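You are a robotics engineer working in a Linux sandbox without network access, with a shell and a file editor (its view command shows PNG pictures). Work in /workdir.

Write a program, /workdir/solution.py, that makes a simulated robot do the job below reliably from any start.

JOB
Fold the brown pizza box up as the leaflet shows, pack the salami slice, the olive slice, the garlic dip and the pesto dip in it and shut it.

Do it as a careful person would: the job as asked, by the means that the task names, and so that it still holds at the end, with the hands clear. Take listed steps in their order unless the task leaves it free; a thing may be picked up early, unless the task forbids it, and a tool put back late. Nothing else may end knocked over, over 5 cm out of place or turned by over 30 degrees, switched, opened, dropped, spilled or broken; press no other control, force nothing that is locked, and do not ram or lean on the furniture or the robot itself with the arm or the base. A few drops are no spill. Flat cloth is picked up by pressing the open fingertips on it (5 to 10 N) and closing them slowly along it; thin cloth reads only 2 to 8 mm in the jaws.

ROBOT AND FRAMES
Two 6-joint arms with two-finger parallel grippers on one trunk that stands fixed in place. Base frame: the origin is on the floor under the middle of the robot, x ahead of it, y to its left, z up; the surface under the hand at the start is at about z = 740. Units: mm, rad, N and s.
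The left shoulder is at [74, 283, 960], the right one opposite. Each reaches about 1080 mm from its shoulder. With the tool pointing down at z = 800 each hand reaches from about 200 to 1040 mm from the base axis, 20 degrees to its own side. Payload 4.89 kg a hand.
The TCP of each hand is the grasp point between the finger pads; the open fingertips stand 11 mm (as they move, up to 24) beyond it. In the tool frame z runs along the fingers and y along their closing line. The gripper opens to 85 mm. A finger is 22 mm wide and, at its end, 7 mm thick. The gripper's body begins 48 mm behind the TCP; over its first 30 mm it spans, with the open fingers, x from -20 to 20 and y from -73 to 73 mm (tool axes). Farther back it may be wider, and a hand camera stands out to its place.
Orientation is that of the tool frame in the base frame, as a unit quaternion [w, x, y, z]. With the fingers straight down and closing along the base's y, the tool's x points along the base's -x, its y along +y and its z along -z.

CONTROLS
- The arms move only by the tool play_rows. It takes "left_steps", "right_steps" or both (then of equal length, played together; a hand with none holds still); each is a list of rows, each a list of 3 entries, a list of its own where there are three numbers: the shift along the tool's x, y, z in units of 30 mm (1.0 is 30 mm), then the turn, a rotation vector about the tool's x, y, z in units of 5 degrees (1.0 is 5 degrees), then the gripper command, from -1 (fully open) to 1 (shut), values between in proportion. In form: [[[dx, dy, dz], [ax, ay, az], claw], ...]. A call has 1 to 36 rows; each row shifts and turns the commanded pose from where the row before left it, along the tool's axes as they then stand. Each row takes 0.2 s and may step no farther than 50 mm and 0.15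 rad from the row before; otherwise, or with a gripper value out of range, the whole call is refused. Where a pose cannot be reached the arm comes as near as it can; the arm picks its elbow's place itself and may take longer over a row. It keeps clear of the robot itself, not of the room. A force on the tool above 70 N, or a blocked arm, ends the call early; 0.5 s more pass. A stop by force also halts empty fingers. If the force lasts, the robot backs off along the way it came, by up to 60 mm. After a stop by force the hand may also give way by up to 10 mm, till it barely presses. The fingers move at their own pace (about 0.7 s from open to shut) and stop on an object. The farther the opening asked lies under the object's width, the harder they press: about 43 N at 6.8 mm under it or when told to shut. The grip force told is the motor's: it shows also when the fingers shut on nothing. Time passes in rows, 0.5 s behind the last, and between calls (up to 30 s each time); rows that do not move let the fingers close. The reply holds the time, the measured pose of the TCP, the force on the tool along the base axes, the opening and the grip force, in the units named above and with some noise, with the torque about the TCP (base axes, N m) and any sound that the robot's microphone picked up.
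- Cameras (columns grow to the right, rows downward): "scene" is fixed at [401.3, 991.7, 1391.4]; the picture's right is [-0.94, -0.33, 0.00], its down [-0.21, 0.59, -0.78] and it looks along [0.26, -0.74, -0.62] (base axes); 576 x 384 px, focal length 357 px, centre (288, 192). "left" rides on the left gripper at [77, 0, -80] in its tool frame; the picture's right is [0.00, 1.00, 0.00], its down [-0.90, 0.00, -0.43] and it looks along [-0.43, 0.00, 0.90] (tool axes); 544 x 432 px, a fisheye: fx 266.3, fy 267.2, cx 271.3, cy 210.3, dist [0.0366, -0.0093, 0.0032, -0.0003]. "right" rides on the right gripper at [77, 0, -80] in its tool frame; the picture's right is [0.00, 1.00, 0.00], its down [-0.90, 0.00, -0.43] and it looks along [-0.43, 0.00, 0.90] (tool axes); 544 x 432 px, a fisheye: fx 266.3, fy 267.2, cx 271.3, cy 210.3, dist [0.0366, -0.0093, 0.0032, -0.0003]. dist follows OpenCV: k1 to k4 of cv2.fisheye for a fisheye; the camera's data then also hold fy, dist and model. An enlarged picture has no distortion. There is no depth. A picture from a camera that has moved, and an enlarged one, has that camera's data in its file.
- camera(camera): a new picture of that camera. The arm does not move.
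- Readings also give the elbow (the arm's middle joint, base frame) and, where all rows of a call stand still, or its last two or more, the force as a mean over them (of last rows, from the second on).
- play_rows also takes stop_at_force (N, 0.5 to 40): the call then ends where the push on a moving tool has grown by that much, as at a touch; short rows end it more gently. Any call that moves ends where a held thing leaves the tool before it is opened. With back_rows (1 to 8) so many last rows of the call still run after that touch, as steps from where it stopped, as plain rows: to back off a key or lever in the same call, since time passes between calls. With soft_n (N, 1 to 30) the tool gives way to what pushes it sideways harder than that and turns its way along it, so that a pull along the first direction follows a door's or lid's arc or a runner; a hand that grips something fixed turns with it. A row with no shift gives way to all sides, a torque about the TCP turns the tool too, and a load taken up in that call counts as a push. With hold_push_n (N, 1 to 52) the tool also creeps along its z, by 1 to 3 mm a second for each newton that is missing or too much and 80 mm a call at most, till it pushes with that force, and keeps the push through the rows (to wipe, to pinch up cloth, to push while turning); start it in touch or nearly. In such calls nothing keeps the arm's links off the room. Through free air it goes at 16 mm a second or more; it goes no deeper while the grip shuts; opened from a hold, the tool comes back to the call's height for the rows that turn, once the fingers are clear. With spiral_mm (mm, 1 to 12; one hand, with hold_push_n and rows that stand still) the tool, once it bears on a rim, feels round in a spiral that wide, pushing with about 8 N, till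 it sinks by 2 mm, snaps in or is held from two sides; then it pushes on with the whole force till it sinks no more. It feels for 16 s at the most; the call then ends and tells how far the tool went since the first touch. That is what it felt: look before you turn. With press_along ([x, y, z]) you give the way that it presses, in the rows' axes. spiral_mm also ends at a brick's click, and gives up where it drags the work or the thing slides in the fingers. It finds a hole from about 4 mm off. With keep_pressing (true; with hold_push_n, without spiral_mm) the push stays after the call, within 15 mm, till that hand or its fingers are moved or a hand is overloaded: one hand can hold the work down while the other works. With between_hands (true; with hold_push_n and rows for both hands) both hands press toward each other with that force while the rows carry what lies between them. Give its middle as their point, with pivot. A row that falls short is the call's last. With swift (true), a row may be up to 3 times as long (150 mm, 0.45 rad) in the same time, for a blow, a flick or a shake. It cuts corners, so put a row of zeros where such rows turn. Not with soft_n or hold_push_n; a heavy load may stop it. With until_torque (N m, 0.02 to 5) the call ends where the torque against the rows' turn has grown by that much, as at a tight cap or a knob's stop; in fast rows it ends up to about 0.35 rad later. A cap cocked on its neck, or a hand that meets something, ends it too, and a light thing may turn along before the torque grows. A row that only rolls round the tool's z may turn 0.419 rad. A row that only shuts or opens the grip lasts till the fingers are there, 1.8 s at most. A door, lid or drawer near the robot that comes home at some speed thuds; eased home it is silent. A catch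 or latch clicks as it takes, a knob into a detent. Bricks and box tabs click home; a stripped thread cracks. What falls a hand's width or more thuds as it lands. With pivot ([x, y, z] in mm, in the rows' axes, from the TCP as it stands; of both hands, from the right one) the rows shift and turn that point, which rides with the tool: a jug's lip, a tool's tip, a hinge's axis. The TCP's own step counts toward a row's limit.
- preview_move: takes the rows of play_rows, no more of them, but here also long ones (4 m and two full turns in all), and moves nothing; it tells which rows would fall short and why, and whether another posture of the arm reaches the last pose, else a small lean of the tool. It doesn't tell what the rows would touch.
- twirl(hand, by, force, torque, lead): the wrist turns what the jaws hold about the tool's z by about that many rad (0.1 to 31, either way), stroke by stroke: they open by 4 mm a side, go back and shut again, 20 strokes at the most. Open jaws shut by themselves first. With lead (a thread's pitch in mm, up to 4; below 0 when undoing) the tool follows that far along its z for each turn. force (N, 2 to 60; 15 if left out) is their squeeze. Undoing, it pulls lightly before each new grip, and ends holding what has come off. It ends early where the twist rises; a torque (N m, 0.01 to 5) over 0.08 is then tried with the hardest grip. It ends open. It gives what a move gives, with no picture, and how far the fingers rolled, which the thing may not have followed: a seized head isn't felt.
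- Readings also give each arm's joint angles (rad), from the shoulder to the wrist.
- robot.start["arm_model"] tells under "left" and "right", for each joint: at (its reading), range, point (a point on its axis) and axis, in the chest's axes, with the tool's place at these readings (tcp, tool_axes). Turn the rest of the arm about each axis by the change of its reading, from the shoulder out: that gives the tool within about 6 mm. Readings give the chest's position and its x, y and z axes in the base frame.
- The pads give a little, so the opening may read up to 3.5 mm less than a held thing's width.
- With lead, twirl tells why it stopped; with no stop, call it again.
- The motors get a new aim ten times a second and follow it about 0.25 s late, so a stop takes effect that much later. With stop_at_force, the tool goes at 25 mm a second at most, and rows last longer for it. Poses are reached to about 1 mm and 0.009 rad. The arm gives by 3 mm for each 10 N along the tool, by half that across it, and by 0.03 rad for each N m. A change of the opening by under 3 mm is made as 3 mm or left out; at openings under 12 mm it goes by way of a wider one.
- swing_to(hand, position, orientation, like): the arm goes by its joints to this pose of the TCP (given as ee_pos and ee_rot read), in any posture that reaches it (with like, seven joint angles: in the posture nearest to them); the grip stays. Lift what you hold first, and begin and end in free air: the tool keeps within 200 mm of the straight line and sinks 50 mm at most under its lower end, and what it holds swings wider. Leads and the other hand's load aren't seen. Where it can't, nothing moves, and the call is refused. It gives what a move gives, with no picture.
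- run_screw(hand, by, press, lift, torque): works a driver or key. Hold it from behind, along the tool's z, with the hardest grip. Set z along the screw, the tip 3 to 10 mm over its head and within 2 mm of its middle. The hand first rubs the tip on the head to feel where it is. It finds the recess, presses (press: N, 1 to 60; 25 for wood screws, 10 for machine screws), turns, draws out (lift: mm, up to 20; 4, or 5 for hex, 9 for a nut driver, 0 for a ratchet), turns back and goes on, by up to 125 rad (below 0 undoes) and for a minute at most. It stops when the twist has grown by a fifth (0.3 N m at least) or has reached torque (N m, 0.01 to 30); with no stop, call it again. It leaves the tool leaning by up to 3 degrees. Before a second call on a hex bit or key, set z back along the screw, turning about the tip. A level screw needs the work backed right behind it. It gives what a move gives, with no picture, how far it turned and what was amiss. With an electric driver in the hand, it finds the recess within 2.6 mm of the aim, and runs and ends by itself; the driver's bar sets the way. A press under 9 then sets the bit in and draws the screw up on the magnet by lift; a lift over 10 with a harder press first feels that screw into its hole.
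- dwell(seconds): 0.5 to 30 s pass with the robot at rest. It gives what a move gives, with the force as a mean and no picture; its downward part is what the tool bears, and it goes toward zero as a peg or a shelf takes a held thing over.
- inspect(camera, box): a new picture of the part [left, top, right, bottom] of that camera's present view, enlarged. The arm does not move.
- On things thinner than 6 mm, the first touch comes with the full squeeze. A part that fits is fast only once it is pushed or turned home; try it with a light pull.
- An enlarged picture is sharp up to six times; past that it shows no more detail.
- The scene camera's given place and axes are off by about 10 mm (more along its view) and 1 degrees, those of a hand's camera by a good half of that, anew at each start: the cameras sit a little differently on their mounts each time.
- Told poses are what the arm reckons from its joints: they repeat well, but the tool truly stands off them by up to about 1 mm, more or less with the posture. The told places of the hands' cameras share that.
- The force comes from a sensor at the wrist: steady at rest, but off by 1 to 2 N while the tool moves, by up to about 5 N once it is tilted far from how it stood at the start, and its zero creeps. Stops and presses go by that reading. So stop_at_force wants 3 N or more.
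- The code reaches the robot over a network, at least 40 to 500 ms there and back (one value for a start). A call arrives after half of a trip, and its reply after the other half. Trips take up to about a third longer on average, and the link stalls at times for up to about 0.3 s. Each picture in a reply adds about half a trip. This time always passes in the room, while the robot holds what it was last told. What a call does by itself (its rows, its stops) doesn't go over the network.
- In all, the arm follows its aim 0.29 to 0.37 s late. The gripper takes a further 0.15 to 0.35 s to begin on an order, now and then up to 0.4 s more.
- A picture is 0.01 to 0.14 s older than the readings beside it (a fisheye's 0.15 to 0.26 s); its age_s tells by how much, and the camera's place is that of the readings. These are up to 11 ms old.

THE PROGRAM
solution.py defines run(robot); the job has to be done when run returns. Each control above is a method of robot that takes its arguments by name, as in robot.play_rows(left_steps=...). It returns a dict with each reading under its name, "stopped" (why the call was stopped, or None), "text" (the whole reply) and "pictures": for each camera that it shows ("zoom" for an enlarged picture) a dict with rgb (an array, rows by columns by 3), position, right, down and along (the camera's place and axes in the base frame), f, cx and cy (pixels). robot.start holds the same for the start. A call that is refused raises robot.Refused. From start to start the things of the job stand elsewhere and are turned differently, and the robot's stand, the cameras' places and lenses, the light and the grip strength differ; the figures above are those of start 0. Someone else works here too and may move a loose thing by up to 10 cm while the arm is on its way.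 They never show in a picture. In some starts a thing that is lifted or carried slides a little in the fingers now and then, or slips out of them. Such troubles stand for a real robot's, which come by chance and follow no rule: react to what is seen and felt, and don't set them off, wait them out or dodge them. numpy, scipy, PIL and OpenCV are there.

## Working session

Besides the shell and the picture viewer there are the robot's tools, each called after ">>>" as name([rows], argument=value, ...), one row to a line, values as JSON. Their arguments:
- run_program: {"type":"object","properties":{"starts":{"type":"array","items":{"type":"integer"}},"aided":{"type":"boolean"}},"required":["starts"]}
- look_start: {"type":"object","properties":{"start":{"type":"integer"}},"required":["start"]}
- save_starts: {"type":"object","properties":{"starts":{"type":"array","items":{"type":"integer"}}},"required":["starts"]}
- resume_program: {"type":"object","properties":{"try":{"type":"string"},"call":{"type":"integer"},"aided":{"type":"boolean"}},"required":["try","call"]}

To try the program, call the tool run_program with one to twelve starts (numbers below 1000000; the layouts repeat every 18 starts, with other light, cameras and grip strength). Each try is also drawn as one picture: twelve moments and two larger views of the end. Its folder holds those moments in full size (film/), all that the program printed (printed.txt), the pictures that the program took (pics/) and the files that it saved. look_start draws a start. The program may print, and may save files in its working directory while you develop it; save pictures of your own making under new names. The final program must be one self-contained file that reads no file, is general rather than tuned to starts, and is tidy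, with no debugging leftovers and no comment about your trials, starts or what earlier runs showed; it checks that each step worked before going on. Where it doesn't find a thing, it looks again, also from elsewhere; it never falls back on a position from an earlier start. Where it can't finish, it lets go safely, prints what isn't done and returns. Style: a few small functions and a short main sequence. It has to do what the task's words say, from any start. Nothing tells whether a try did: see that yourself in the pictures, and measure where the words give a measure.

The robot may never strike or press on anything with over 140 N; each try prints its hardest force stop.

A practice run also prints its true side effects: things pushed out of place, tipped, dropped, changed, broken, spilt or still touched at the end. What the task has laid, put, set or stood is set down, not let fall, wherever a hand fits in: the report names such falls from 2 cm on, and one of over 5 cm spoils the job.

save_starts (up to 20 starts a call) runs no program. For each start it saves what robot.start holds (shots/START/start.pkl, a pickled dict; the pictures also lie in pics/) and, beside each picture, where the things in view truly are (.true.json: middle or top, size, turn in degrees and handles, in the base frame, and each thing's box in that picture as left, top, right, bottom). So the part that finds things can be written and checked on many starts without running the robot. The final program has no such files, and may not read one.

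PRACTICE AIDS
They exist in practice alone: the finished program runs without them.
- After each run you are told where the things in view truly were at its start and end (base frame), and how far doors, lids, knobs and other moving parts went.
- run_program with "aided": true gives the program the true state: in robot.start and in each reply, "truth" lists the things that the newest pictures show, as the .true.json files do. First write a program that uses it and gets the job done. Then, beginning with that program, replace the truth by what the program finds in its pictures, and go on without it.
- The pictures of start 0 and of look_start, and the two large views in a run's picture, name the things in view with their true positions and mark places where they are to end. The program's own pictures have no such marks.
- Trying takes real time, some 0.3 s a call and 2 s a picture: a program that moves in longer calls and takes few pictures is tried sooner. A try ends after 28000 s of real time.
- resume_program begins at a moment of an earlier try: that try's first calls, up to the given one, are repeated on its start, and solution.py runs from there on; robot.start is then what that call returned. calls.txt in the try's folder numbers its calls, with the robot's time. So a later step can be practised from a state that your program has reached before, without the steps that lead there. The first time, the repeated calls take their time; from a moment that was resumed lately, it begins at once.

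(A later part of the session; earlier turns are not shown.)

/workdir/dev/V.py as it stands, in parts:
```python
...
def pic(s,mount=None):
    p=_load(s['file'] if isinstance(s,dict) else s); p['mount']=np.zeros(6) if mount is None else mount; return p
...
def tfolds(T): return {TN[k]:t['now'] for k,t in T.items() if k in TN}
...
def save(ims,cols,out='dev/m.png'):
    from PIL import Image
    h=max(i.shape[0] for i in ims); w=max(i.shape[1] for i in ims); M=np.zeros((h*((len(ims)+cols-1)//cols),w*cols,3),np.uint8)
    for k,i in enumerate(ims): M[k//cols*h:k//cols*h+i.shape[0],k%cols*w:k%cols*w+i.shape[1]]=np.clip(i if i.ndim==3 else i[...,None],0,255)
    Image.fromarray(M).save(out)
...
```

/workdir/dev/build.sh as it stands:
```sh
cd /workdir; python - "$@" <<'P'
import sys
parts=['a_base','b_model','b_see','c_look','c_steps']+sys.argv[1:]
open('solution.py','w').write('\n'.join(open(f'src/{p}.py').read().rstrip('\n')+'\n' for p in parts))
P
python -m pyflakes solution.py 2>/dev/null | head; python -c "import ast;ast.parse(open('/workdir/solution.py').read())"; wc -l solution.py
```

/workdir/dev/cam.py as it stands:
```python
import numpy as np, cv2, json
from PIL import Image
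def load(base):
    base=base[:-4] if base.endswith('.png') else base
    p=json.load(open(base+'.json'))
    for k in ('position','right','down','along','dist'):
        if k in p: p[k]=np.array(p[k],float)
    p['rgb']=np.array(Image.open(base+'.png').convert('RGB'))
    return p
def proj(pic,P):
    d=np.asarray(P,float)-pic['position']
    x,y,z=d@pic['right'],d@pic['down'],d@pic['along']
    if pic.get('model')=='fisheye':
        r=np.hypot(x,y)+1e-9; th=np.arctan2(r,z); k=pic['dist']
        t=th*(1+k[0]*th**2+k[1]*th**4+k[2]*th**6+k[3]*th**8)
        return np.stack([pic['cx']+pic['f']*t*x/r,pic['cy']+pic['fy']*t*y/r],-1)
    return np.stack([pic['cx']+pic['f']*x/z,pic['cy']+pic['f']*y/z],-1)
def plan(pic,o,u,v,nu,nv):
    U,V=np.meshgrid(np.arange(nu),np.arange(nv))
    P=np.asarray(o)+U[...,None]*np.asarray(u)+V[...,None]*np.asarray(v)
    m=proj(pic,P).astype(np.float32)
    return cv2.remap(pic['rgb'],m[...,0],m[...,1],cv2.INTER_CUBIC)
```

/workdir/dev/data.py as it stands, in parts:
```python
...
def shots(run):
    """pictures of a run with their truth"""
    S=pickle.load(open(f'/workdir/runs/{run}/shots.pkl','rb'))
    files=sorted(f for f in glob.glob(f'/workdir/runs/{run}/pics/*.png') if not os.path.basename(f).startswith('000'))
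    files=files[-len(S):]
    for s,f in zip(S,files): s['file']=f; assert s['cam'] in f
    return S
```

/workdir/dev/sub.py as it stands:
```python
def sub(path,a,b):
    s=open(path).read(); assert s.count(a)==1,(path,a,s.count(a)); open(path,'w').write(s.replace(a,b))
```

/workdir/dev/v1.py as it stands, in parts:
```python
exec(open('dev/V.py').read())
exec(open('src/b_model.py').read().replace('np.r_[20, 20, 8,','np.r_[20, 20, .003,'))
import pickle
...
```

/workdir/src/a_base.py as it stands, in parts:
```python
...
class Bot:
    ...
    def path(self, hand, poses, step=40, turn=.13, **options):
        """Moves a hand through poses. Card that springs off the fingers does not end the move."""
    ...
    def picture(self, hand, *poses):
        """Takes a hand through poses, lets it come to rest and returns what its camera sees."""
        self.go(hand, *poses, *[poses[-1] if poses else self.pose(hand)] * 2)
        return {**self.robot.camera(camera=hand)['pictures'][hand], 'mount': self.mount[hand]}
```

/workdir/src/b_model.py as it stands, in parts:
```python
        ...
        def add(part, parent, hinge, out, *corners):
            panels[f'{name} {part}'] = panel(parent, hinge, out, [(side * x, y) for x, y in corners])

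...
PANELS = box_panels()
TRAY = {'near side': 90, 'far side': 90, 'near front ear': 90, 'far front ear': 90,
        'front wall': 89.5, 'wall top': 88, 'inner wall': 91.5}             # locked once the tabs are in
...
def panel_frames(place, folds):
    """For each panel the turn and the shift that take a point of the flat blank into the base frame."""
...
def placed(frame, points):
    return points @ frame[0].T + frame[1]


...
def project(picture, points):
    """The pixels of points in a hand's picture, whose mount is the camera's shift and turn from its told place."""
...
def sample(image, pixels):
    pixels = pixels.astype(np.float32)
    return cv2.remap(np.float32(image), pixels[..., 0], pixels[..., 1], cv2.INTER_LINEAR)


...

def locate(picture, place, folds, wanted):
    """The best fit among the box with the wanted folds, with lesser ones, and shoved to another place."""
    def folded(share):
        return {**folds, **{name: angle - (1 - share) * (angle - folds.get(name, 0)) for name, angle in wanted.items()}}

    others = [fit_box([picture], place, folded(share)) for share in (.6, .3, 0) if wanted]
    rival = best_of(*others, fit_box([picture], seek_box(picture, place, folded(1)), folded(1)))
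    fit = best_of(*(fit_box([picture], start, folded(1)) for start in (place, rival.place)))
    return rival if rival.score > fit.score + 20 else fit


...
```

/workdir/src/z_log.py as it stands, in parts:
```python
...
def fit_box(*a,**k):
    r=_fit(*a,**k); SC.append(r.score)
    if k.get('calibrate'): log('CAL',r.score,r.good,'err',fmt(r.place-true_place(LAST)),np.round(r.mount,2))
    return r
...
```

View /workdir/runs/063_start107/film.png

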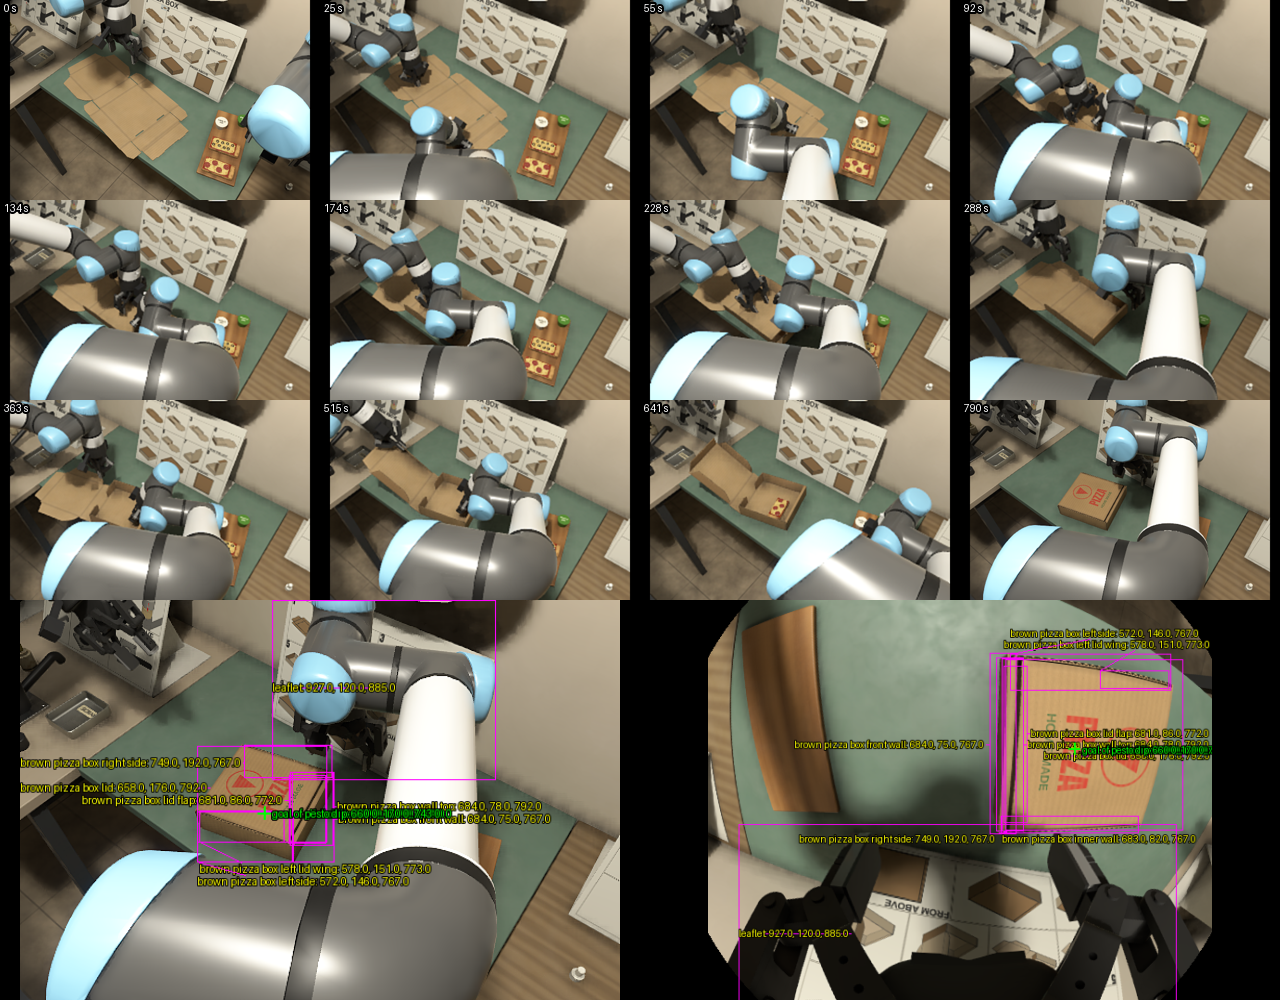

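```bash
cd /workdir && cat dev/V.py; cat src/z_log.py; cat dev/sabotage.py; ls runs/062_start37 runs/062_start37/pics | head -40; ls runs
```

```text
import sys,glob,time; sys.path.insert(0,'/workdir/dev')
from data import *; from mont import mont
from cam import load as _load
for f in ("a_base","b_model","b_see","c_look","c_steps"):
    if os.path.exists(f'/workdir/src/{f}.py'): exec(compile(open(f'/workdir/src/{f}.py').read(),f,'exec'))
RUNS=[os.path.basename(r) for p in ('045','048') for r in sorted(glob.glob(f'/workdir/runs/{p}_*'))]
def pic(s,mount=None):
    p=_load(s['file'] if isinstance(s,dict) else s); p['mount']=np.zeros(6) if mount is None else mount; return p
TN={'left side':'near side','right side':'far side','left front ear':'near front ear','right front ear':'far front ear','left back ear':'near back ear','right back ear':'far back ear','front wall':'front wall','wall top':'wall top','inner wall':'inner wall','back wall':'back wall','lid':'lid','left lid wing':'near wing','right lid wing':'far wing','lid flap':'flap'}
def tfolds(T): return {TN[k]:t['now'] for k,t in T.items() if k in TN}
def tplace(Ts):
    if isinstance(Ts,dict): Ts=[Ts]
    A=[];P=[]
    for T in Ts:
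        M={'':(0,0),'front wall':(0,-96.5),'back wall':(0,96.5),'left side':(-91.5,-0.25),'right side':(91.5,-0.25)}
        if abs(T.get('back wall',{'now':9})['now'])<3: M['lid']=(0,146.5); M['lid flap']=(0,329.5)
        if abs(T.get('front wall',{'now':9})['now'])<3: M['wall top']=(0,-146.5); M['inner wall']=(0,-153.5)
        for k in M:
            if k in T: A.append(M[k]); P.append(T[k].get('pivot',T[k].get('centre'))[:2])
    A=np.array(A,float);P=np.array(P,float)
    if len(A)<3: return None
    a=(A-A.mean(0))@[1,1j]; p=(P-P.mean(0))@[1,1j]; yaw=np.degrees(np.angle((p*a.conj()).sum()))
    return vec(*(P.mean(0)-rot('z',yaw)[:2,:2]@A.mean(0)),yaw)
def draw(p,place,folds,edges=None,k=2):
    im=cv2.resize(p['rgb'],None,fx=k,fy=k,interpolation=cv2.INTER_CUBIC)
    n,pt,px,nr=silhouette(p,place,folds)
    for q in px: cv2.circle(im,tuple(np.int32((q*k+(k-1)/2)*16)),12,(0,0,255),-1,shift=4)
    if edges is not None:
        for q in edges[3]: cv2.circle(im,tuple(np.int32((q*k+(k-1)/2)*16)),12,(255,0,0),-1,shift=4)
    return im
def save(ims,cols,out='dev/m.png'):
    from PIL import Image
    h=max(i.shape[0] for i in ims); w=max(i.shape[1] for i in ims); M=np.zeros((h*((len(ims)+cols-1)//cols),w*cols,3),np.uint8)
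    for k,i in enumerate(ims): M[k//cols*h:k//cols*h+i.shape[0],k%cols*w:k%cols*w+i.shape[1]]=np.clip(i if i.ndim==3 else i[...,None],0,255)
    Image.fromarray(M).save(out)
np.set_printoptions(precision=2,suppress=True,linewidth=170)

import pickle, sys, time
SH={'left side':'LS','right side':'RS','left front ear':'LFE','right front ear':'RFE','left back ear':'LBE','right back ear':'RBE','front wall':'FW','wall top':'WT','inner wall':'IW','back wall':'BW','lid':'LID','left lid wing':'LW','right lid wing':'RW','lid flap':'FL'}
NCALL=[0]; SEEN={}; SHOTS=[]; LAST={}
def log(*a):
    with open('log.txt','a') as f: print(NCALL[0],*a,file=f)
def fmt(v): return '('+' '.join(f'{x:.1f}' for x in v)+')'
def caller(skip):
    f=sys._getframe(2)
    while f.f_code.co_name in skip: f=f.f_back
    return f.f_code.co_name
def force(bot,hand): return bot.frame()[1].T @ vec(*bot.last[hand + '_contact_force'])
_play=Bot.play
def play(self,rows,**o):
    NCALL[0]+=1
    try: return _play(self,rows,**o)
    finally:
        h=list(rows)[0]; L=self.last
        e=' '.join(l for l in L['text'].split('\n') if not l.startswith(('time','left_','right_','chest','left joints','right joints')))
        if 'by as much as was asked' in e: e='TOUCH'
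        m=self.to_box((*self.reading(h),0))[0]
        log(caller(('path','go','touch','stay','rise','under_edge','picture','picture_','set_down')),h[0],fmt(m),'d',fmt(m-self.pose(h)[0]),'F',fmt(force(self,h)),'op',self.opening(h),L[h+'_grasp_force'],'|',fmt(force(self,LEFT if h==RIGHT else RIGHT)),e[:200])
Bot.play=play
_dwell=Bot.dwell
def dwell(self,s):
    NCALL[0]+=1; _dwell(self,s); log('dwell',fmt(force(self,LEFT)),fmt(force(self,RIGHT)))
Bot.dwell=dwell
def true_place(T):
    M={'':(0,0),'front wall':(0,-96.5),'back wall':(0,96.5),'left side':(-91.5,-0.25),'right side':(91.5,-0.25)}
    if abs(T.get('back wall',{'now':9})['now'])<3: M['lid']=(0,146.5); M['lid flap']=(0,329.5)
    A=np.array([M[k] for k in M if k in T],float); P=np.array([T[k].get('pivot',T[k].get('centre'))[:2] for k in M if k in T],float)
    if len(A)<3: return vec(np.nan,np.nan,np.nan)
    a=(A-A.mean(0))@[1,1j]; p=(P-P.mean(0))@[1,1j]; yaw=np.degrees(np.angle((p*a.conj()).sum()))
    return vec(*(P.mean(0)-rot('z',yaw)[:2,:2]@A.mean(0)),yaw)
def picture_(self,hand,*poses):
    self.go(hand, *poses, *[poses[-1] if poses else self.pose(hand)] * 2)
    NCALL[0]+=1; r=self.robot.camera(camera=hand)
    T={t['name'].replace('brown pizza box','').strip():t for t in r.get('truth',[])}
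    SEEN.update(T); LAST.clear(); LAST.update(T); tag=caller(('<listcomp>','search'))
    SHOTS.append(dict(n=NCALL[0],cam=hand,tag=tag,truth=T,place=self.place.copy(),folds=dict(self.folds),mount=self.mount[hand].copy(),edge=self.edge,tcp={h:self.reading(h) for h in HANDS},op={h:self.opening(h) for h in HANDS}))
    pickle.dump(SHOTS,open('shots.pkl','wb'))
    if tag in('look','calibrate'): log('T',fmt(true_place(T)),' '.join(sorted(f"{SH[n]}={t['now']:.0f}" for n,t in T.items() if n in SH and abs(t['now'])>1.5)))
    return {**r['pictures'][hand],'mount':self.mount[hand]}
Bot.picture=picture_
_locate=locate; _fit=fit_box; SC=[]
def fit_box(*a,**k):
    r=_fit(*a,**k); SC.append(r.score)
    if k.get('calibrate'): log('CAL',r.score,r.good,'err',fmt(r.place-true_place(LAST)),np.round(r.mount,2))
    return r
def locate(picture,place,folds,wanted):
    SC.clear(); r=_locate(picture,place,folds,wanted); SHOTS[-1]['wanted']=wanted
    log('FIT',list(wanted)[-1] if wanted else '-',r.good,r.score,'err',fmt(r.place-true_place(LAST)),'dev',fmt([r.folds[k]-a for k,a in wanted.items()][-3:]),[int(s) for s in SC])
    return r
_free=free_table
def free_table(*a):
    r=_free(*a); log('EDGE',fmt(r)); return r
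_match=match_food
def match_food(picture,food,foot,radius,yaws,step):
    r=_match(picture,food,foot,radius,yaws,step); t=LAST.get(food.name)
    log('FOOD',caller(('<genexpr>','search')),food.name,'%.2f'%r.score,fmt(r.foot),*(('err',fmt(r.foot-[*t['centre'][:2],t['foot_top_z'][0]]),'yaw %.0f'%((r.yaw-t['yaw']+180)%360-180 if food.spots else 0),'tilt',t['tilt']) if t else ()))
    return r
"""writes src/z_bad.py: the first attempt of the named folds is cut short"""
import re,sys
S=open('/workdir/src/c_steps.py').read()
def fn(name): return re.search(r'^def %s\(.*?(?=^def |^# ---|^[A-Z_]+ =)'%name,S,re.S|re.M)[0]
BAD={
 'fold_side':[("*range(40, 141, 10), 147","*range(40, 81, 10)"),("(130, 110, 90, 70)] + [at(70, 41, 60)]","(60, 40, 30)] + [at(30, 41, 60)]"),("dwell(12)","dwell(1)")],
 'fold_ear':[("*range(-10, 141, 10), 142","*range(-10, 81, 10)"),("range(127, 55, -15)] + [moved(at(60), z=70)]","range(70, 20, -15)] + [moved(at(25), z=70)]"),("dwell(12)","dwell(1)")],
 'fold_front':[("    pinch_front(bot)","    bot.path(RIGHT, [outer_tip(-99, 36, 0, 60)] * 3 + [outer_tip(-99, 90, 0, 60)])")],
 'raise_lid':[("*range(20, 99, 6)","*range(20, 40, 6)"),("(90, 80, 70, 60, 50, 44)]","(30, 22, 16)]"),("moved(outer_tip(327, 222, 35, end=BACK), x=-45)","moved(outer_tip(400, 90, 35, end=BACK), x=-45), moved(outer_tip(400, 222, 35, end=BACK), x=-45)"),("dwell(12)","dwell(1)")],
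 'fold_wing':[("    bot.path(LEFT, [drawn_back(pinch(67, 16, 40), 55)","    return\n    bot.path(LEFT, [drawn_back(pinch(67, 16, 40), 55)")],
 'fold_flap':[("np.r_[5:113:7, 113]","np.r_[5:70:7]"),("np.r_[106:64:-7]] + [fork(65, 30)] * 3 + [drawn_back(fork(65, 30), 70)]","np.r_[60:34:-7]] + [fork(36, 30)] * 3 + [drawn_back(fork(36, 30), 70)]"),("dwell(10)","dwell(1)")],
 'shut_lid':[("grip_crease(bot) and tuck_flap(bot)","False")]}
out='DONE=set()\n'
for name in sys.argv[1:] or BAD:
    t=fn(name)
    for a,b in BAD[name]: assert a in t,(name,a); t=t.replace(a,b)
    out+=t.replace('def '+name,'def bad_'+name)+f'''good_{name}={name}
def {name}(bot,*a):
    first=('{name}',a) not in DONE; DONE.add(('{name}',a)); log('ATTEMPT','{name}',a,'bad' if first else 'good')
    return (bad_{name} if first else good_{name})(bot,*a)
'''
open('/workdir/src/z_bad.py','w').write(out)
runs/062_start37:
calls.txt
film
film.png
log.txt
pics
printed.txt
shots.pkl
solution.py

runs/062_start37/pics:
000_left.json
000_left.png
000_right.json
000_right.png
000_scene.json
000_scene.png
002_left.json
002_left.png
004_left.json
004_left.png
007_left.json
007_left.png
010_left.json
010_left.png
020_left.json
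020_left.png
029_left.json
029_left.png
036_right.json
036_right.png
038_right.json
038_right.png
041_right.json
041_right.png
048_left.json
048_left.png
060_left.json
060_left.png
062_left.json
002_start3
003_start3
004_start3
005_start3
006_start3
007_start3
008_start3
009_start3
010_start3
011_start3
012_start3
013_start3
014_start12
015_start12
015_start3
016_start12
017_start12
018_start12
019_start12
020_start12
021_start12
022_start12
023_start12
024_start12
025_start12
026_start12
027_start12
028_start12
029_start12
030_start12
031_start12
032_start12
033_start12
034_start12
035_start12
036_start12
037_start12
038_start12
039_start12
040_start12
041_start12
042_start0
042_start12
043_start0
043_start12
043_start15
043_start8
044_start15
045_start0
045_start1
045_start10
045_start14
045_start15
045_start17
045_start3
045_start8
046_start0
047_start15
048_start11
048_start13
048_start16
048_start18
048_start2
048_start28
048_start35
048_start4
048_start5
048_start6
048_start7
048_start9
049_start4
050_start18
051_start18
052_start18
053_start19
053_start22
054_start19
054_start22
054_start24
054_start26
054_start30
054_start33
055_start20
055_start21
055_start23
055_start25
055_start27
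055_start29
055_start31
055_start32
055_start34
055_start36
055_start46
055_start53
056_start31
057_start31
058_start46
062_start37
062_start39
063_start100
063_start101
063_start102
063_start103
063_start104
063_start105
063_start106
063_start107
063_start108
063_start109
063_start110
063_start111
```

```bash
cd /workdir && cat dev/data.py; cat > dev/e1.py <<'E'
exec(open('/workdir/dev/V.py').read())
ims=[]
for run in ('062_start37','055_start36'):
    seen=set()
    for s in shots(run):
        w=s.get('wanted') or {}
        if len(w)==1 and list(w)[0].endswith('ear') and list(w)[0] not in seen:
            seen.add(list(w)[0]); p=pic(s,s['mount']); ims.append(p['rgb']); print(run,s['n'],w,{k:round(v) for k,v in tfolds(s['truth']).items() if abs(v)>2})
save(ims,4)
E
python dev/e1.py
```

```text
import pickle,glob,os,sys,json
import numpy as np
sys.path.insert(0,'/workdir/dev')
from cam import load
def shots(run):
    """pictures of a run with their truth"""
    S=pickle.load(open(f'/workdir/runs/{run}/shots.pkl','rb'))
    files=sorted(f for f in glob.glob(f'/workdir/runs/{run}/pics/*.png') if not os.path.basename(f).startswith('000'))
    files=files[-len(S):]
    for s,f in zip(S,files): s['file']=f; assert s['cam'] in f
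    return S
062_start37 94 {'near front ear': 85} {'near side': 84, 'far side': 82, 'near front ear': 45}
062_start37 100 {'far front ear': 85} {'near side': 84, 'far side': 81, 'far front ear': 40, 'near front ear': 45}
062_start37 148 {'near back ear': 85} {'inner wall': 91, 'front wall': 89, 'wall top': 88, 'far front ear': 90, 'near front ear': 90, 'far side': 89, 'near side': 91, 'near back ear': 45}
062_start37 154 {'far back ear': 85} {'inner wall': 91, 'front wall': 89, 'wall top': 88, 'far front ear': 90, 'near front ear': 90, 'far side': 91, 'near side': 91, 'far back ear': 45, 'near back ear': 45}
055_start36 68 {'near front ear': 85} {'far side': 82, 'near side': 83, 'near front ear': 86}
055_start36 74 {'far front ear': 85} {'near side': 83, 'far side': 80, 'near front ear': 86, 'far front ear': 82}
055_start36 122 {'near back ear': 85} {'inner wall': 91, 'front wall': 89, 'wall top': 88, 'far front ear': 90, 'near front ear': 90, 'far side': 89, 'near side': 91, 'near back ear': 86}
055_start36 128 {'far back ear': 85} {'inner wall': 91, 'front wall': 89, 'wall top': 88, 'far front ear': 90, 'near front ear': 90, 'far side': 91, 'near side': 91, 'far back ear': 86, 'near back ear': 86}
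```

View /workdir/dev/m.png

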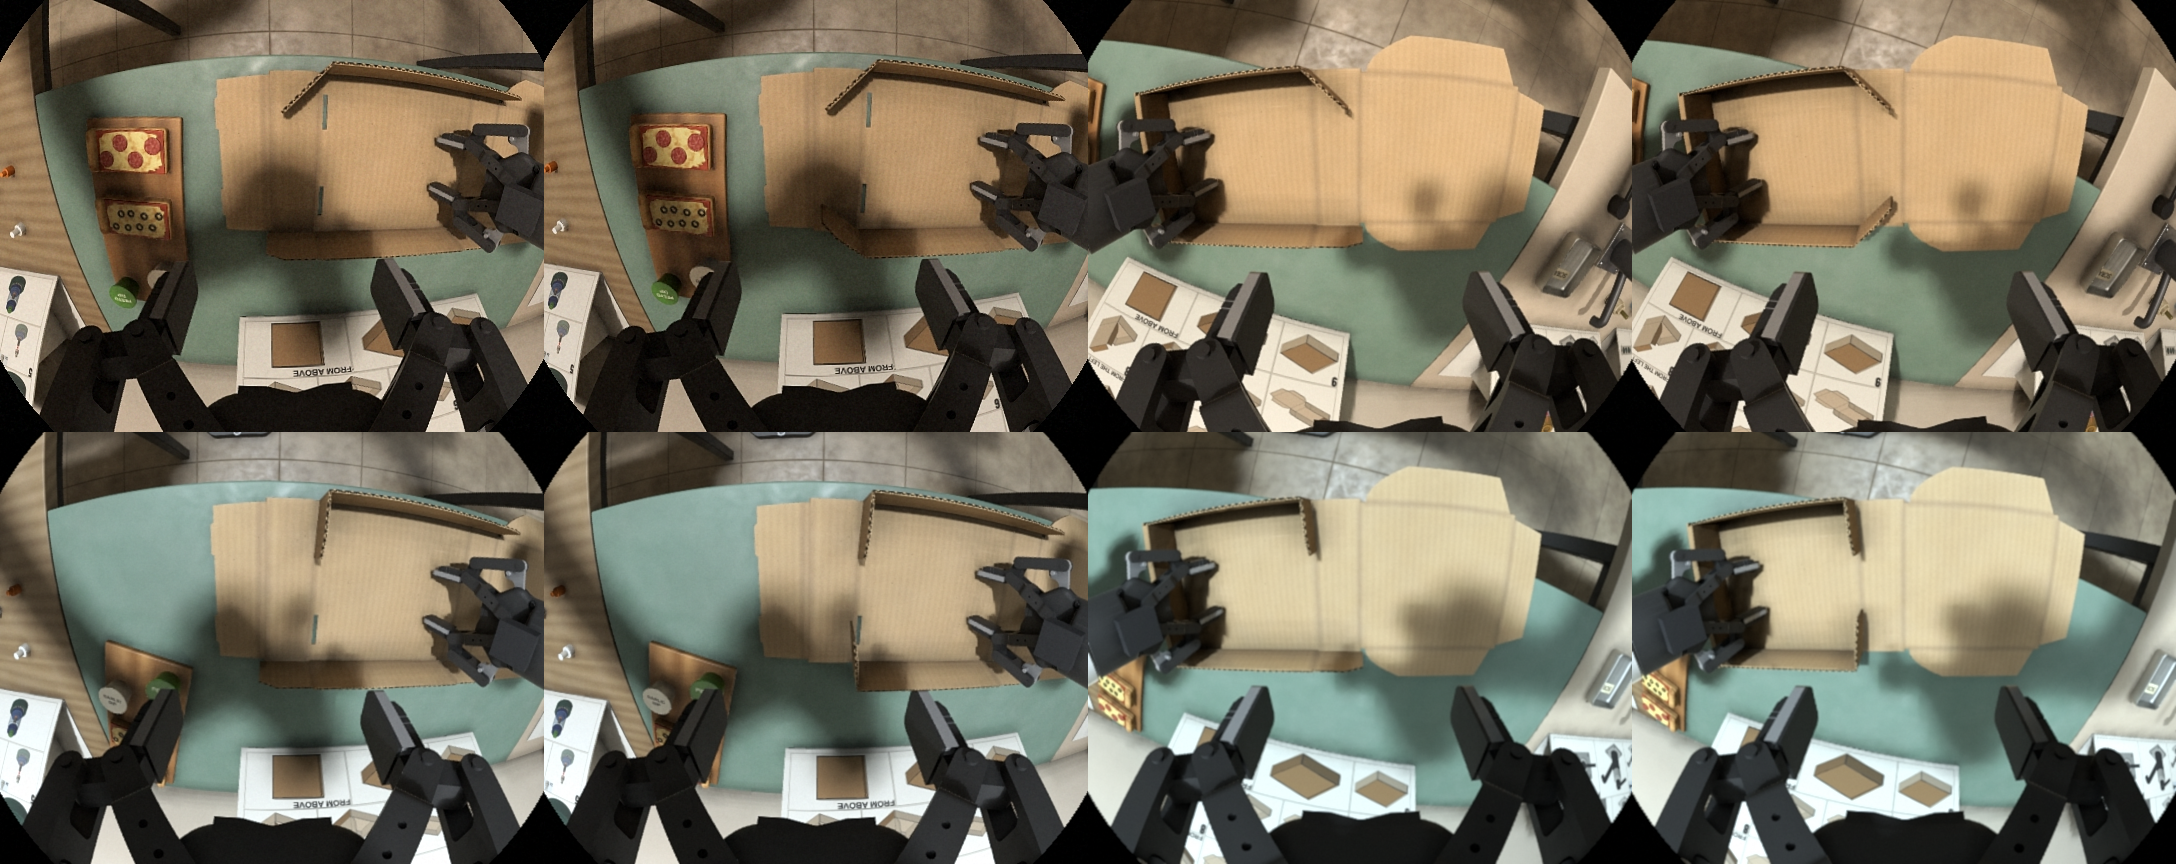

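```bash
cd /workdir && cat > dev/e2.py <<'E'
exec(open('/workdir/dev/V.py').read())
import pickle
D=[]
for run in [os.path.basename(r) for p in ('048','053','054','055','062') for r in sorted(glob.glob(f'/workdir/runs/{p}_*'))]:
    try: S=shots(run)
    except Exception as e: print(run,'skip',e); continue
    for s in S:
        w=s.get('wanted') or {}
        if len(w)==1 and list(w)[0].endswith(' ear'):
            name=list(w)[0]; p=pic(s,s['mount']); t=tfolds(s['truth']).get(name)
            if t is None: continue
            f=fit_box([p],s['place'],{**s['folds'],**w})
            D.append(dict(run=run,n=s['n'],file=s['file'],mount=s['mount'],name=name,true=t,place=f.place,folds=f.folds,good=f.good))
pickle.dump(D,open('dev/ears.pkl','wb')); print(len(D))
E
python dev/e2.py
cat > dev/e3.py <<'E'
exec(open('/workdir/dev/V.py').read())
import pickle
D=pickle.load(open('dev/ears.pkl','rb'))
A=np.arange(0,121,4)
def curve(p,d,s1,s2,red):
    grey=np.log(cv2.GaussianBlur(np.float32(p['rgb']).mean(-1),(0,0),s1)+8)
    rough=cv2.GaussianBlur(np.abs(cv2.Laplacian(grey,-1)),(0,0),s2)
    o=PANELS[d['name']].outline; top=o[:,(np.abs(o[0,:,0])>130)&(np.abs(o[0,:,1])>105)]
    return np.array([red(sample(rough,project(p,placed(panel_frames(d['place'],{**d['folds'],d['name']:a})[d['name']],top)))) for a in A])
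P=[pic(d['file'],d['mount']) for d in D]
for s1,s2,red in ((.7,1.5,np.mean),(.7,1.5,np.median),(1,1.5,np.mean),(1,1.5,np.median),(.7,2.5,np.mean)):
    out={}
    for p,d in zip(P,D):
        c=curve(p,d,s1,s2,red); a=A[c.argmax()]
        marg=c[np.abs(A-d['true'])<10].max()/c[np.abs(A-d['true'])>=18].max()
        out.setdefault(d['name'],[]).append((a-d['true'],marg,d['true']))
    print(s1,s2,red.__name__)
    for k,v in out.items():
        v=np.array(v); print('  ',k,len(v),'err',np.round([v[:,0].min(),v[:,0].mean(),v[:,0].max()]),'margin',np.round(np.sort(v[:,1])[[0,1,2,len(v)//2]],2),'true',np.round(np.sort(v[:,2])[[0,1,2,3,-1]]))
E
python dev/e3.py
```

```text
90
0.7 1.5 mean
   near front ear 22 err [-3.  0.  3.] margin [2.36 2.51 2.8  3.56] true [45. 45. 83. 84. 90.]
   far front ear 22 err [-3. -1.  2.] margin [2.06 2.1  2.29 3.83] true [40. 41. 81. 81. 84.]
   near back ear 22 err [-3. -2. -1.] margin [1.75 1.77 1.83 2.48] true [45. 46. 85. 85. 87.]
   far back ear 24 err [-2. -2. -1.] margin [1.9  1.91 2.   2.48] true [45. 45. 85. 85. 86.]
0.7 1.5 median
   near front ear 22 err [-2.  1.  3.] margin [3.51 3.62 3.92 5.68] true [45. 45. 83. 84. 90.]
   far front ear 22 err [-3. -0.  2.] margin [2.   2.35 2.53 4.11] true [40. 41. 81. 81. 84.]
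   near back ear 22 err [-3. -2.  3.] margin [1.7  1.84 1.88 2.85] true [45. 46. 85. 85. 87.]
   far back ear 24 err [-2. -1.  2.] margin [1.99 2.01 2.02 2.77] true [45. 45. 85. 85. 86.]
1 1.5 mean
   near front ear 22 err [-3.  0.  3.] margin [2.33 2.47 2.61 3.1 ] true [45. 45. 83. 84. 90.]
   far front ear 22 err [-3. -1.  2.] margin [1.7  1.89 2.21 3.62] true [40. 41. 81. 81. 84.]
   near back ear 22 err [-3. -2. -1.] margin [1.52 1.54 1.64 2.07] true [45. 46. 85. 85. 87.]
   far back ear 24 err [-2. -2. -1.] margin [1.68 1.74 1.77 2.24] true [45. 45. 85. 85. 86.]
1 1.5 median
   near front ear 22 err [-3.  0.  3.] margin [3.05 3.1  3.2  4.8 ] true [45. 45. 83. 84. 90.]
   far front ear 22 err [-3. -0.  2.] margin [2.11 2.34 2.38 4.75] true [40. 41. 81. 81. 84.]
   near back ear 22 err [-6. -2. -1.] margin [1.51 1.64 1.7  2.27] true [45. 46. 85. 85. 87.]
   far back ear 24 err [-2. -2. -1.] margin [1.71 1.72 1.77 2.32] true [45. 45. 85. 85. 86.]
0.7 2.5 mean
   near front ear 22 err [-4. -1.  3.] margin [2.21 2.35 2.58 3.03] true [45. 45. 83. 84. 90.]
   far front ear 22 err [-3. -1.  2.] margin [1.77 1.94 2.   3.15] true [40. 41. 81. 81. 84.]
   near back ear 22 err [-3. -2. -1.] margin [1.53 1.56 1.59 2.06] true [45. 46. 85. 85. 87.]
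   far back ear 24 err [-2. -2. -1.] margin [1.62 1.64 1.68 2.04] true [45. 45. 85. 85. 86.]
```

```bash
cd /workdir && python - <<'E'
exec(open('dev/sub.py').read())
sub('src/b_model.py','''def locate(picture, place, folds, wanted):
''','''def ear_angle(picture, fit, name):
    """An ear has card behind it and so no outline; the flutes that show in its upper edge tell its angle."""
    grey = np.log(cv2.GaussianBlur(np.float32(picture['rgb']).mean(-1), (0, 0), .7) + 8)
    rough, outline = cv2.GaussianBlur(np.abs(cv2.Laplacian(grey, -1)), (0, 0), 1.5), PANELS[name].outline
    edge = outline[:, np.all(np.abs(outline[0, :, :2]) > [130, 105], 1)]
    frames = {angle: panel_frames(fit.place, {**fit.folds, name: angle})[name] for angle in range(0, 121, 4)}
    return max(frames, key=lambda angle: np.median(sample(rough, project(picture, placed(frames[angle], edge)))))


def locate(picture, place, folds, wanted):
''')
sub('src/b_model.py','''    return rival if rival.score > fit.score + 20 else fit
''','''    fit = rival if rival.score > fit.score + 20 else fit
    ears = {name: ear_angle(picture, fit, name) for name in wanted if name.endswith(' ear') and wanted != TRAY}
    return fit._replace(folds={**fit.folds, **ears})
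''')
E
python dev/sabotage.py fold_ear fold_wing fold_flap shut_lid && bash dev/build.sh z_log z_bad
```

```text
1275 solution.py
```

>>> run_program(starts=[37,39], aided=true)

```text
start 37: the program ran to its end; ended at 1001 s after 372 calls; force stops 0; side effects: none; picture: runs/064_start37/film.png
truly, at the start (base frame, mm): brown pizza box middle [809.0, 128.0, 741.0], turned 2.0 degrees; salami slice middle [739.0, -165.0, 760.0], turned -96.0 degrees; brown pizza box inside top [809.0, 129.0, 743.0], turned 2.0 degrees; olive slice middle [821.0, -174.0, 760.0], turned -96.0 degrees; garlic dip middle [907.0, -148.0, 763.0], turned -96.0 degrees; pesto dip middle [939.0, -222.0, 763.0], turned -96.0 degrees; brown pizza box left side middle [693.0, 124.0, 741.0], turned to 0.0 degrees (shut 90.0, open 0.0); brown pizza box left back ear middle [689.0, 245.0, 741.0], turned to 0.0 degrees (shut 90.0, open 0.0); brown pizza box left front ear middle [697.0, 1.0, 741.0], turned to -0.0 degrees (shut 90.0, open 0.0); brown pizza box left lid wing middle [695.0, 366.0, 741.0], turned to 0.0 degrees (shut 90.0, open 0.0); soap valve middle [748.0, -405.0, 752.0], turned -90.0 degrees; bristle head middle [678.0, -475.0, 759.0], turned -90.0 degrees; brown pizza box back wall middle [805.0, 249.0, 741.0], turned to -0.0 degrees (shut 90.0, open 0.0); serving board middle [839.0, -176.0, 745.0], turned -96.0 degrees; brown pizza box front wall middle [813.0, 6.0, 741.0], turned to -0.0 degrees (shut 90.0, open 0.0); brown pizza box lid middle [802.0, 366.0, 741.0], turned to 0.0 degrees (shut 90.0, open 0.0)
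truly, at the end (base frame, mm): brown pizza box middle [765.0, 129.0, 741.0], turned 21.0 degrees; salami slice middle [755.0, 92.0, 753.0], turned -159.0 degrees; brown pizza box inside top [764.0, 131.0, 743.0], turned 21.0 degrees; olive slice middle [731.0, 161.0, 753.0], turned -158.0 degrees; garlic dip middle [828.0, 121.0, 756.0], turned -93.0 degrees; pesto dip middle [803.0, 190.0, 756.0], turned -82.0 degrees; brown pizza box wall top middle [798.0, 42.0, 792.0], turned to 87.3 degrees (shut 90.0, open 0.0); brown pizza box lid flap middle [795.0, 50.0, 772.0], turned to 87.4 degrees (shut 90.0, open 0.0); brown pizza box front wall middle [799.0, 39.0, 767.0], turned to 89.4 degrees (shut 90.0, open 0.0); brown pizza box inner wall middle [797.0, 45.0, 767.0], turned to 91.9 degrees (shut 90.0, open 0.0); brown pizza box lid middle [763.0, 136.0, 792.0], turned to 92.2 degrees (shut 90.0, open 0.0); brown pizza box right lid wing middle [844.0, 163.0, 772.0], turned to 93.8 degrees (shut 90.0, open 0.0); brown pizza box right side middle [851.0, 162.0, 767.0], turned to 90.1 degrees (shut 90.0, open 0.0); brown pizza box left lid wing middle [684.0, 102.0, 772.0], turned to 95.8 degrees (shut 90.0, open 0.0); brown pizza box left side middle [680.0, 97.0, 767.0], turned to 90.2 degrees (shut 90.0, open 0.0); serving board middle [839.0, -176.0, 745.0], turned -96.0 degrees
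truly, parts that move: brown pizza box left side turns from 90 (shut) to 0 (open) degrees: 0 at the start, 0 to 138.5 on the way, 90.2 at the end; brown pizza box left back ear turns from 90 (shut) to 0 (open) degrees: 0 at the start, -8.2 to 144 on the way, 89.5 at the end; brown pizza box left front ear turns from 90 (shut) to 0 (open) degrees: -0 at the start, -8.2 to 144.1 on the way, 89.6 at the end; brown pizza box left lid wing turns from 90 (shut) to 0 (open) degrees: 0 at the start, -0.2 to 160.6 on the way, 95.8 at the end; brown pizza box back wall turns from 90 (shut) to 0 (open) degrees: -0 at the start, -0 to 90.5 on the way, 87.5 at the end; brown pizza box front wall turns from 90 (shut) to 0 (open) degrees: -0 at the start, -0.1 to 90.6 on the way, 89.4 at the end; brown pizza box lid turns from 90 (shut) to 0 (open) degrees: 0 at the start, -0.5 to 92.2 on the way, 92.2 at the end; brown pizza box right back ear turns from 90 (shut) to 0 (open) degrees: 0 at the start, -6.8 to 144 on the way, 89.4 at the end

start 39: the program ran to its end; ended at 983 s after 372 calls; force stops 0; side effects: none; picture: runs/064_start39/film.png
truly, at the start (base frame, mm): brown pizza box middle [716.0, 199.0, 741.0], turned 0.0 degrees; salami slice middle [623.0, -218.0, 760.0], turned -64.0 degrees; brown pizza box inside top [716.0, 200.0, 743.0], turned 0.0 degrees; olive slice middle [696.0, -182.0, 760.0], turned -64.0 degrees; garlic dip middle [755.0, -113.0, 763.0], turned -64.0 degrees; pesto dip middle [822.0, -158.0, 763.0], turned -64.0 degrees; soap valve middle [648.0, -355.0, 752.0], turned -90.0 degrees; pump spring middle [678.0, -425.0, 753.0], turned -90.0 degrees; bristle head middle [578.0, -425.0, 759.0], turned -90.0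 degrees; brown pizza box left side middle [599.0, 198.0, 741.0], turned to 0.0 degrees (shut 90.0, open 0.0); pump piston middle [748.0, -380.0, 754.0], turned -90.0 degrees; brown pizza box left front ear middle [600.0, 76.0, 741.0], turned to -0.0 degrees (shut 90.0, open 0.0); brown pizza box left back ear middle [599.0, 320.0, 741.0], turned to 0.0 degrees (shut 90.0, open 0.0); brush stand middle [658.0, -540.0, 751.0], turned -90.0 degrees; serving board middle [712.0, -174.0, 745.0], turned -64.0 degrees; brown pizza box front wall middle [716.0, 77.0, 741.0], turned to -0.0 degrees (shut 90.0, open 0.0)
truly, at the end (base frame, mm): brown pizza box middle [667.0, 149.0, 741.0], turned 17.0 degrees; salami slice middle [656.0, 112.0, 753.0], turned 17.0 degrees; brown pizza box inside top [666.0, 151.0, 743.0], turned 17.0 degrees; olive slice middle [634.0, 182.0, 753.0], turned 17.0 degrees; garlic dip middle [727.0, 135.0, 756.0], turned -70.0 degrees; pesto dip middle [706.0, 204.0, 756.0], turned -65.0 degrees; brown pizza box wall top middle [694.0, 60.0, 792.0], turned to 87.0 degrees (shut 90.0, open 0.0); brown pizza box lid flap middle [692.0, 68.0, 773.0], turned to 87.6 degrees (shut 90.0, open 0.0); brown pizza box front wall middle [695.0, 57.0, 767.0], turned to 89.4 degrees (shut 90.0, open 0.0); brown pizza box inner wall middle [693.0, 63.0, 767.0], turned to 92.2 degrees (shut 90.0, open 0.0); brown pizza box lid middle [664.0, 156.0, 792.0], turned to 92.0 degrees (shut 90.0, open 0.0); brown pizza box right lid wing middle [747.0, 178.0, 773.0], turned to 94.0 degrees (shut 90.0, open 0.0); brown pizza box right side middle [754.0, 176.0, 767.0], turned to 90.1 degrees (shut 90.0, open 0.0); brown pizza box left lid wing middle [584.0,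 127.0, 773.0], turned to 93.4 degrees (shut 90.0, open 0.0); brown pizza box left side middle [579.0, 122.0, 767.0], turned to 90.4 degrees (shut 90.0, open 0.0); serving board middle [712.0, -174.0, 745.0], turned -64.0 degrees
truly, parts that move: brown pizza box left side turns from 90 (shut) to 0 (open) degrees: 0 at the start, 0 to 139.7 on the way, 90.4 at the end; brown pizza box left front ear turns from 90 (shut) to 0 (open) degrees: -0 at the start, -10.7 to 147.7 on the way, 89.6 at the end; brown pizza box left back ear turns from 90 (shut) to 0 (open) degrees: 0 at the start, -10.7 to 144.4 on the way, 89.5 at the end; brown pizza box front wall turns from 90 (shut) to 0 (open) degrees: -0 at the start, -0.1 to 90.6 on the way, 89.4 at the end; brown pizza box back wall turns from 90 (shut) to 0 (open) degrees: -0 at the start, -0 to 90.5 on the way, 87.4 at the end; brown pizza box right back ear turns from 90 (shut) to 0 (open) degrees: 0 at the start, -8.5 to 144.3 on the way, 89.5 at the end; brown pizza box right side turns from 90 (shut) to 0 (open) degrees: 0 at the start, 0 to 138.7 on the way, 90.1 at the end; brown pizza box lid turns from 90 (shut) to 0 (open) degrees: 0 at the start, -0.6 to 92 on the way, 92 at the end
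```

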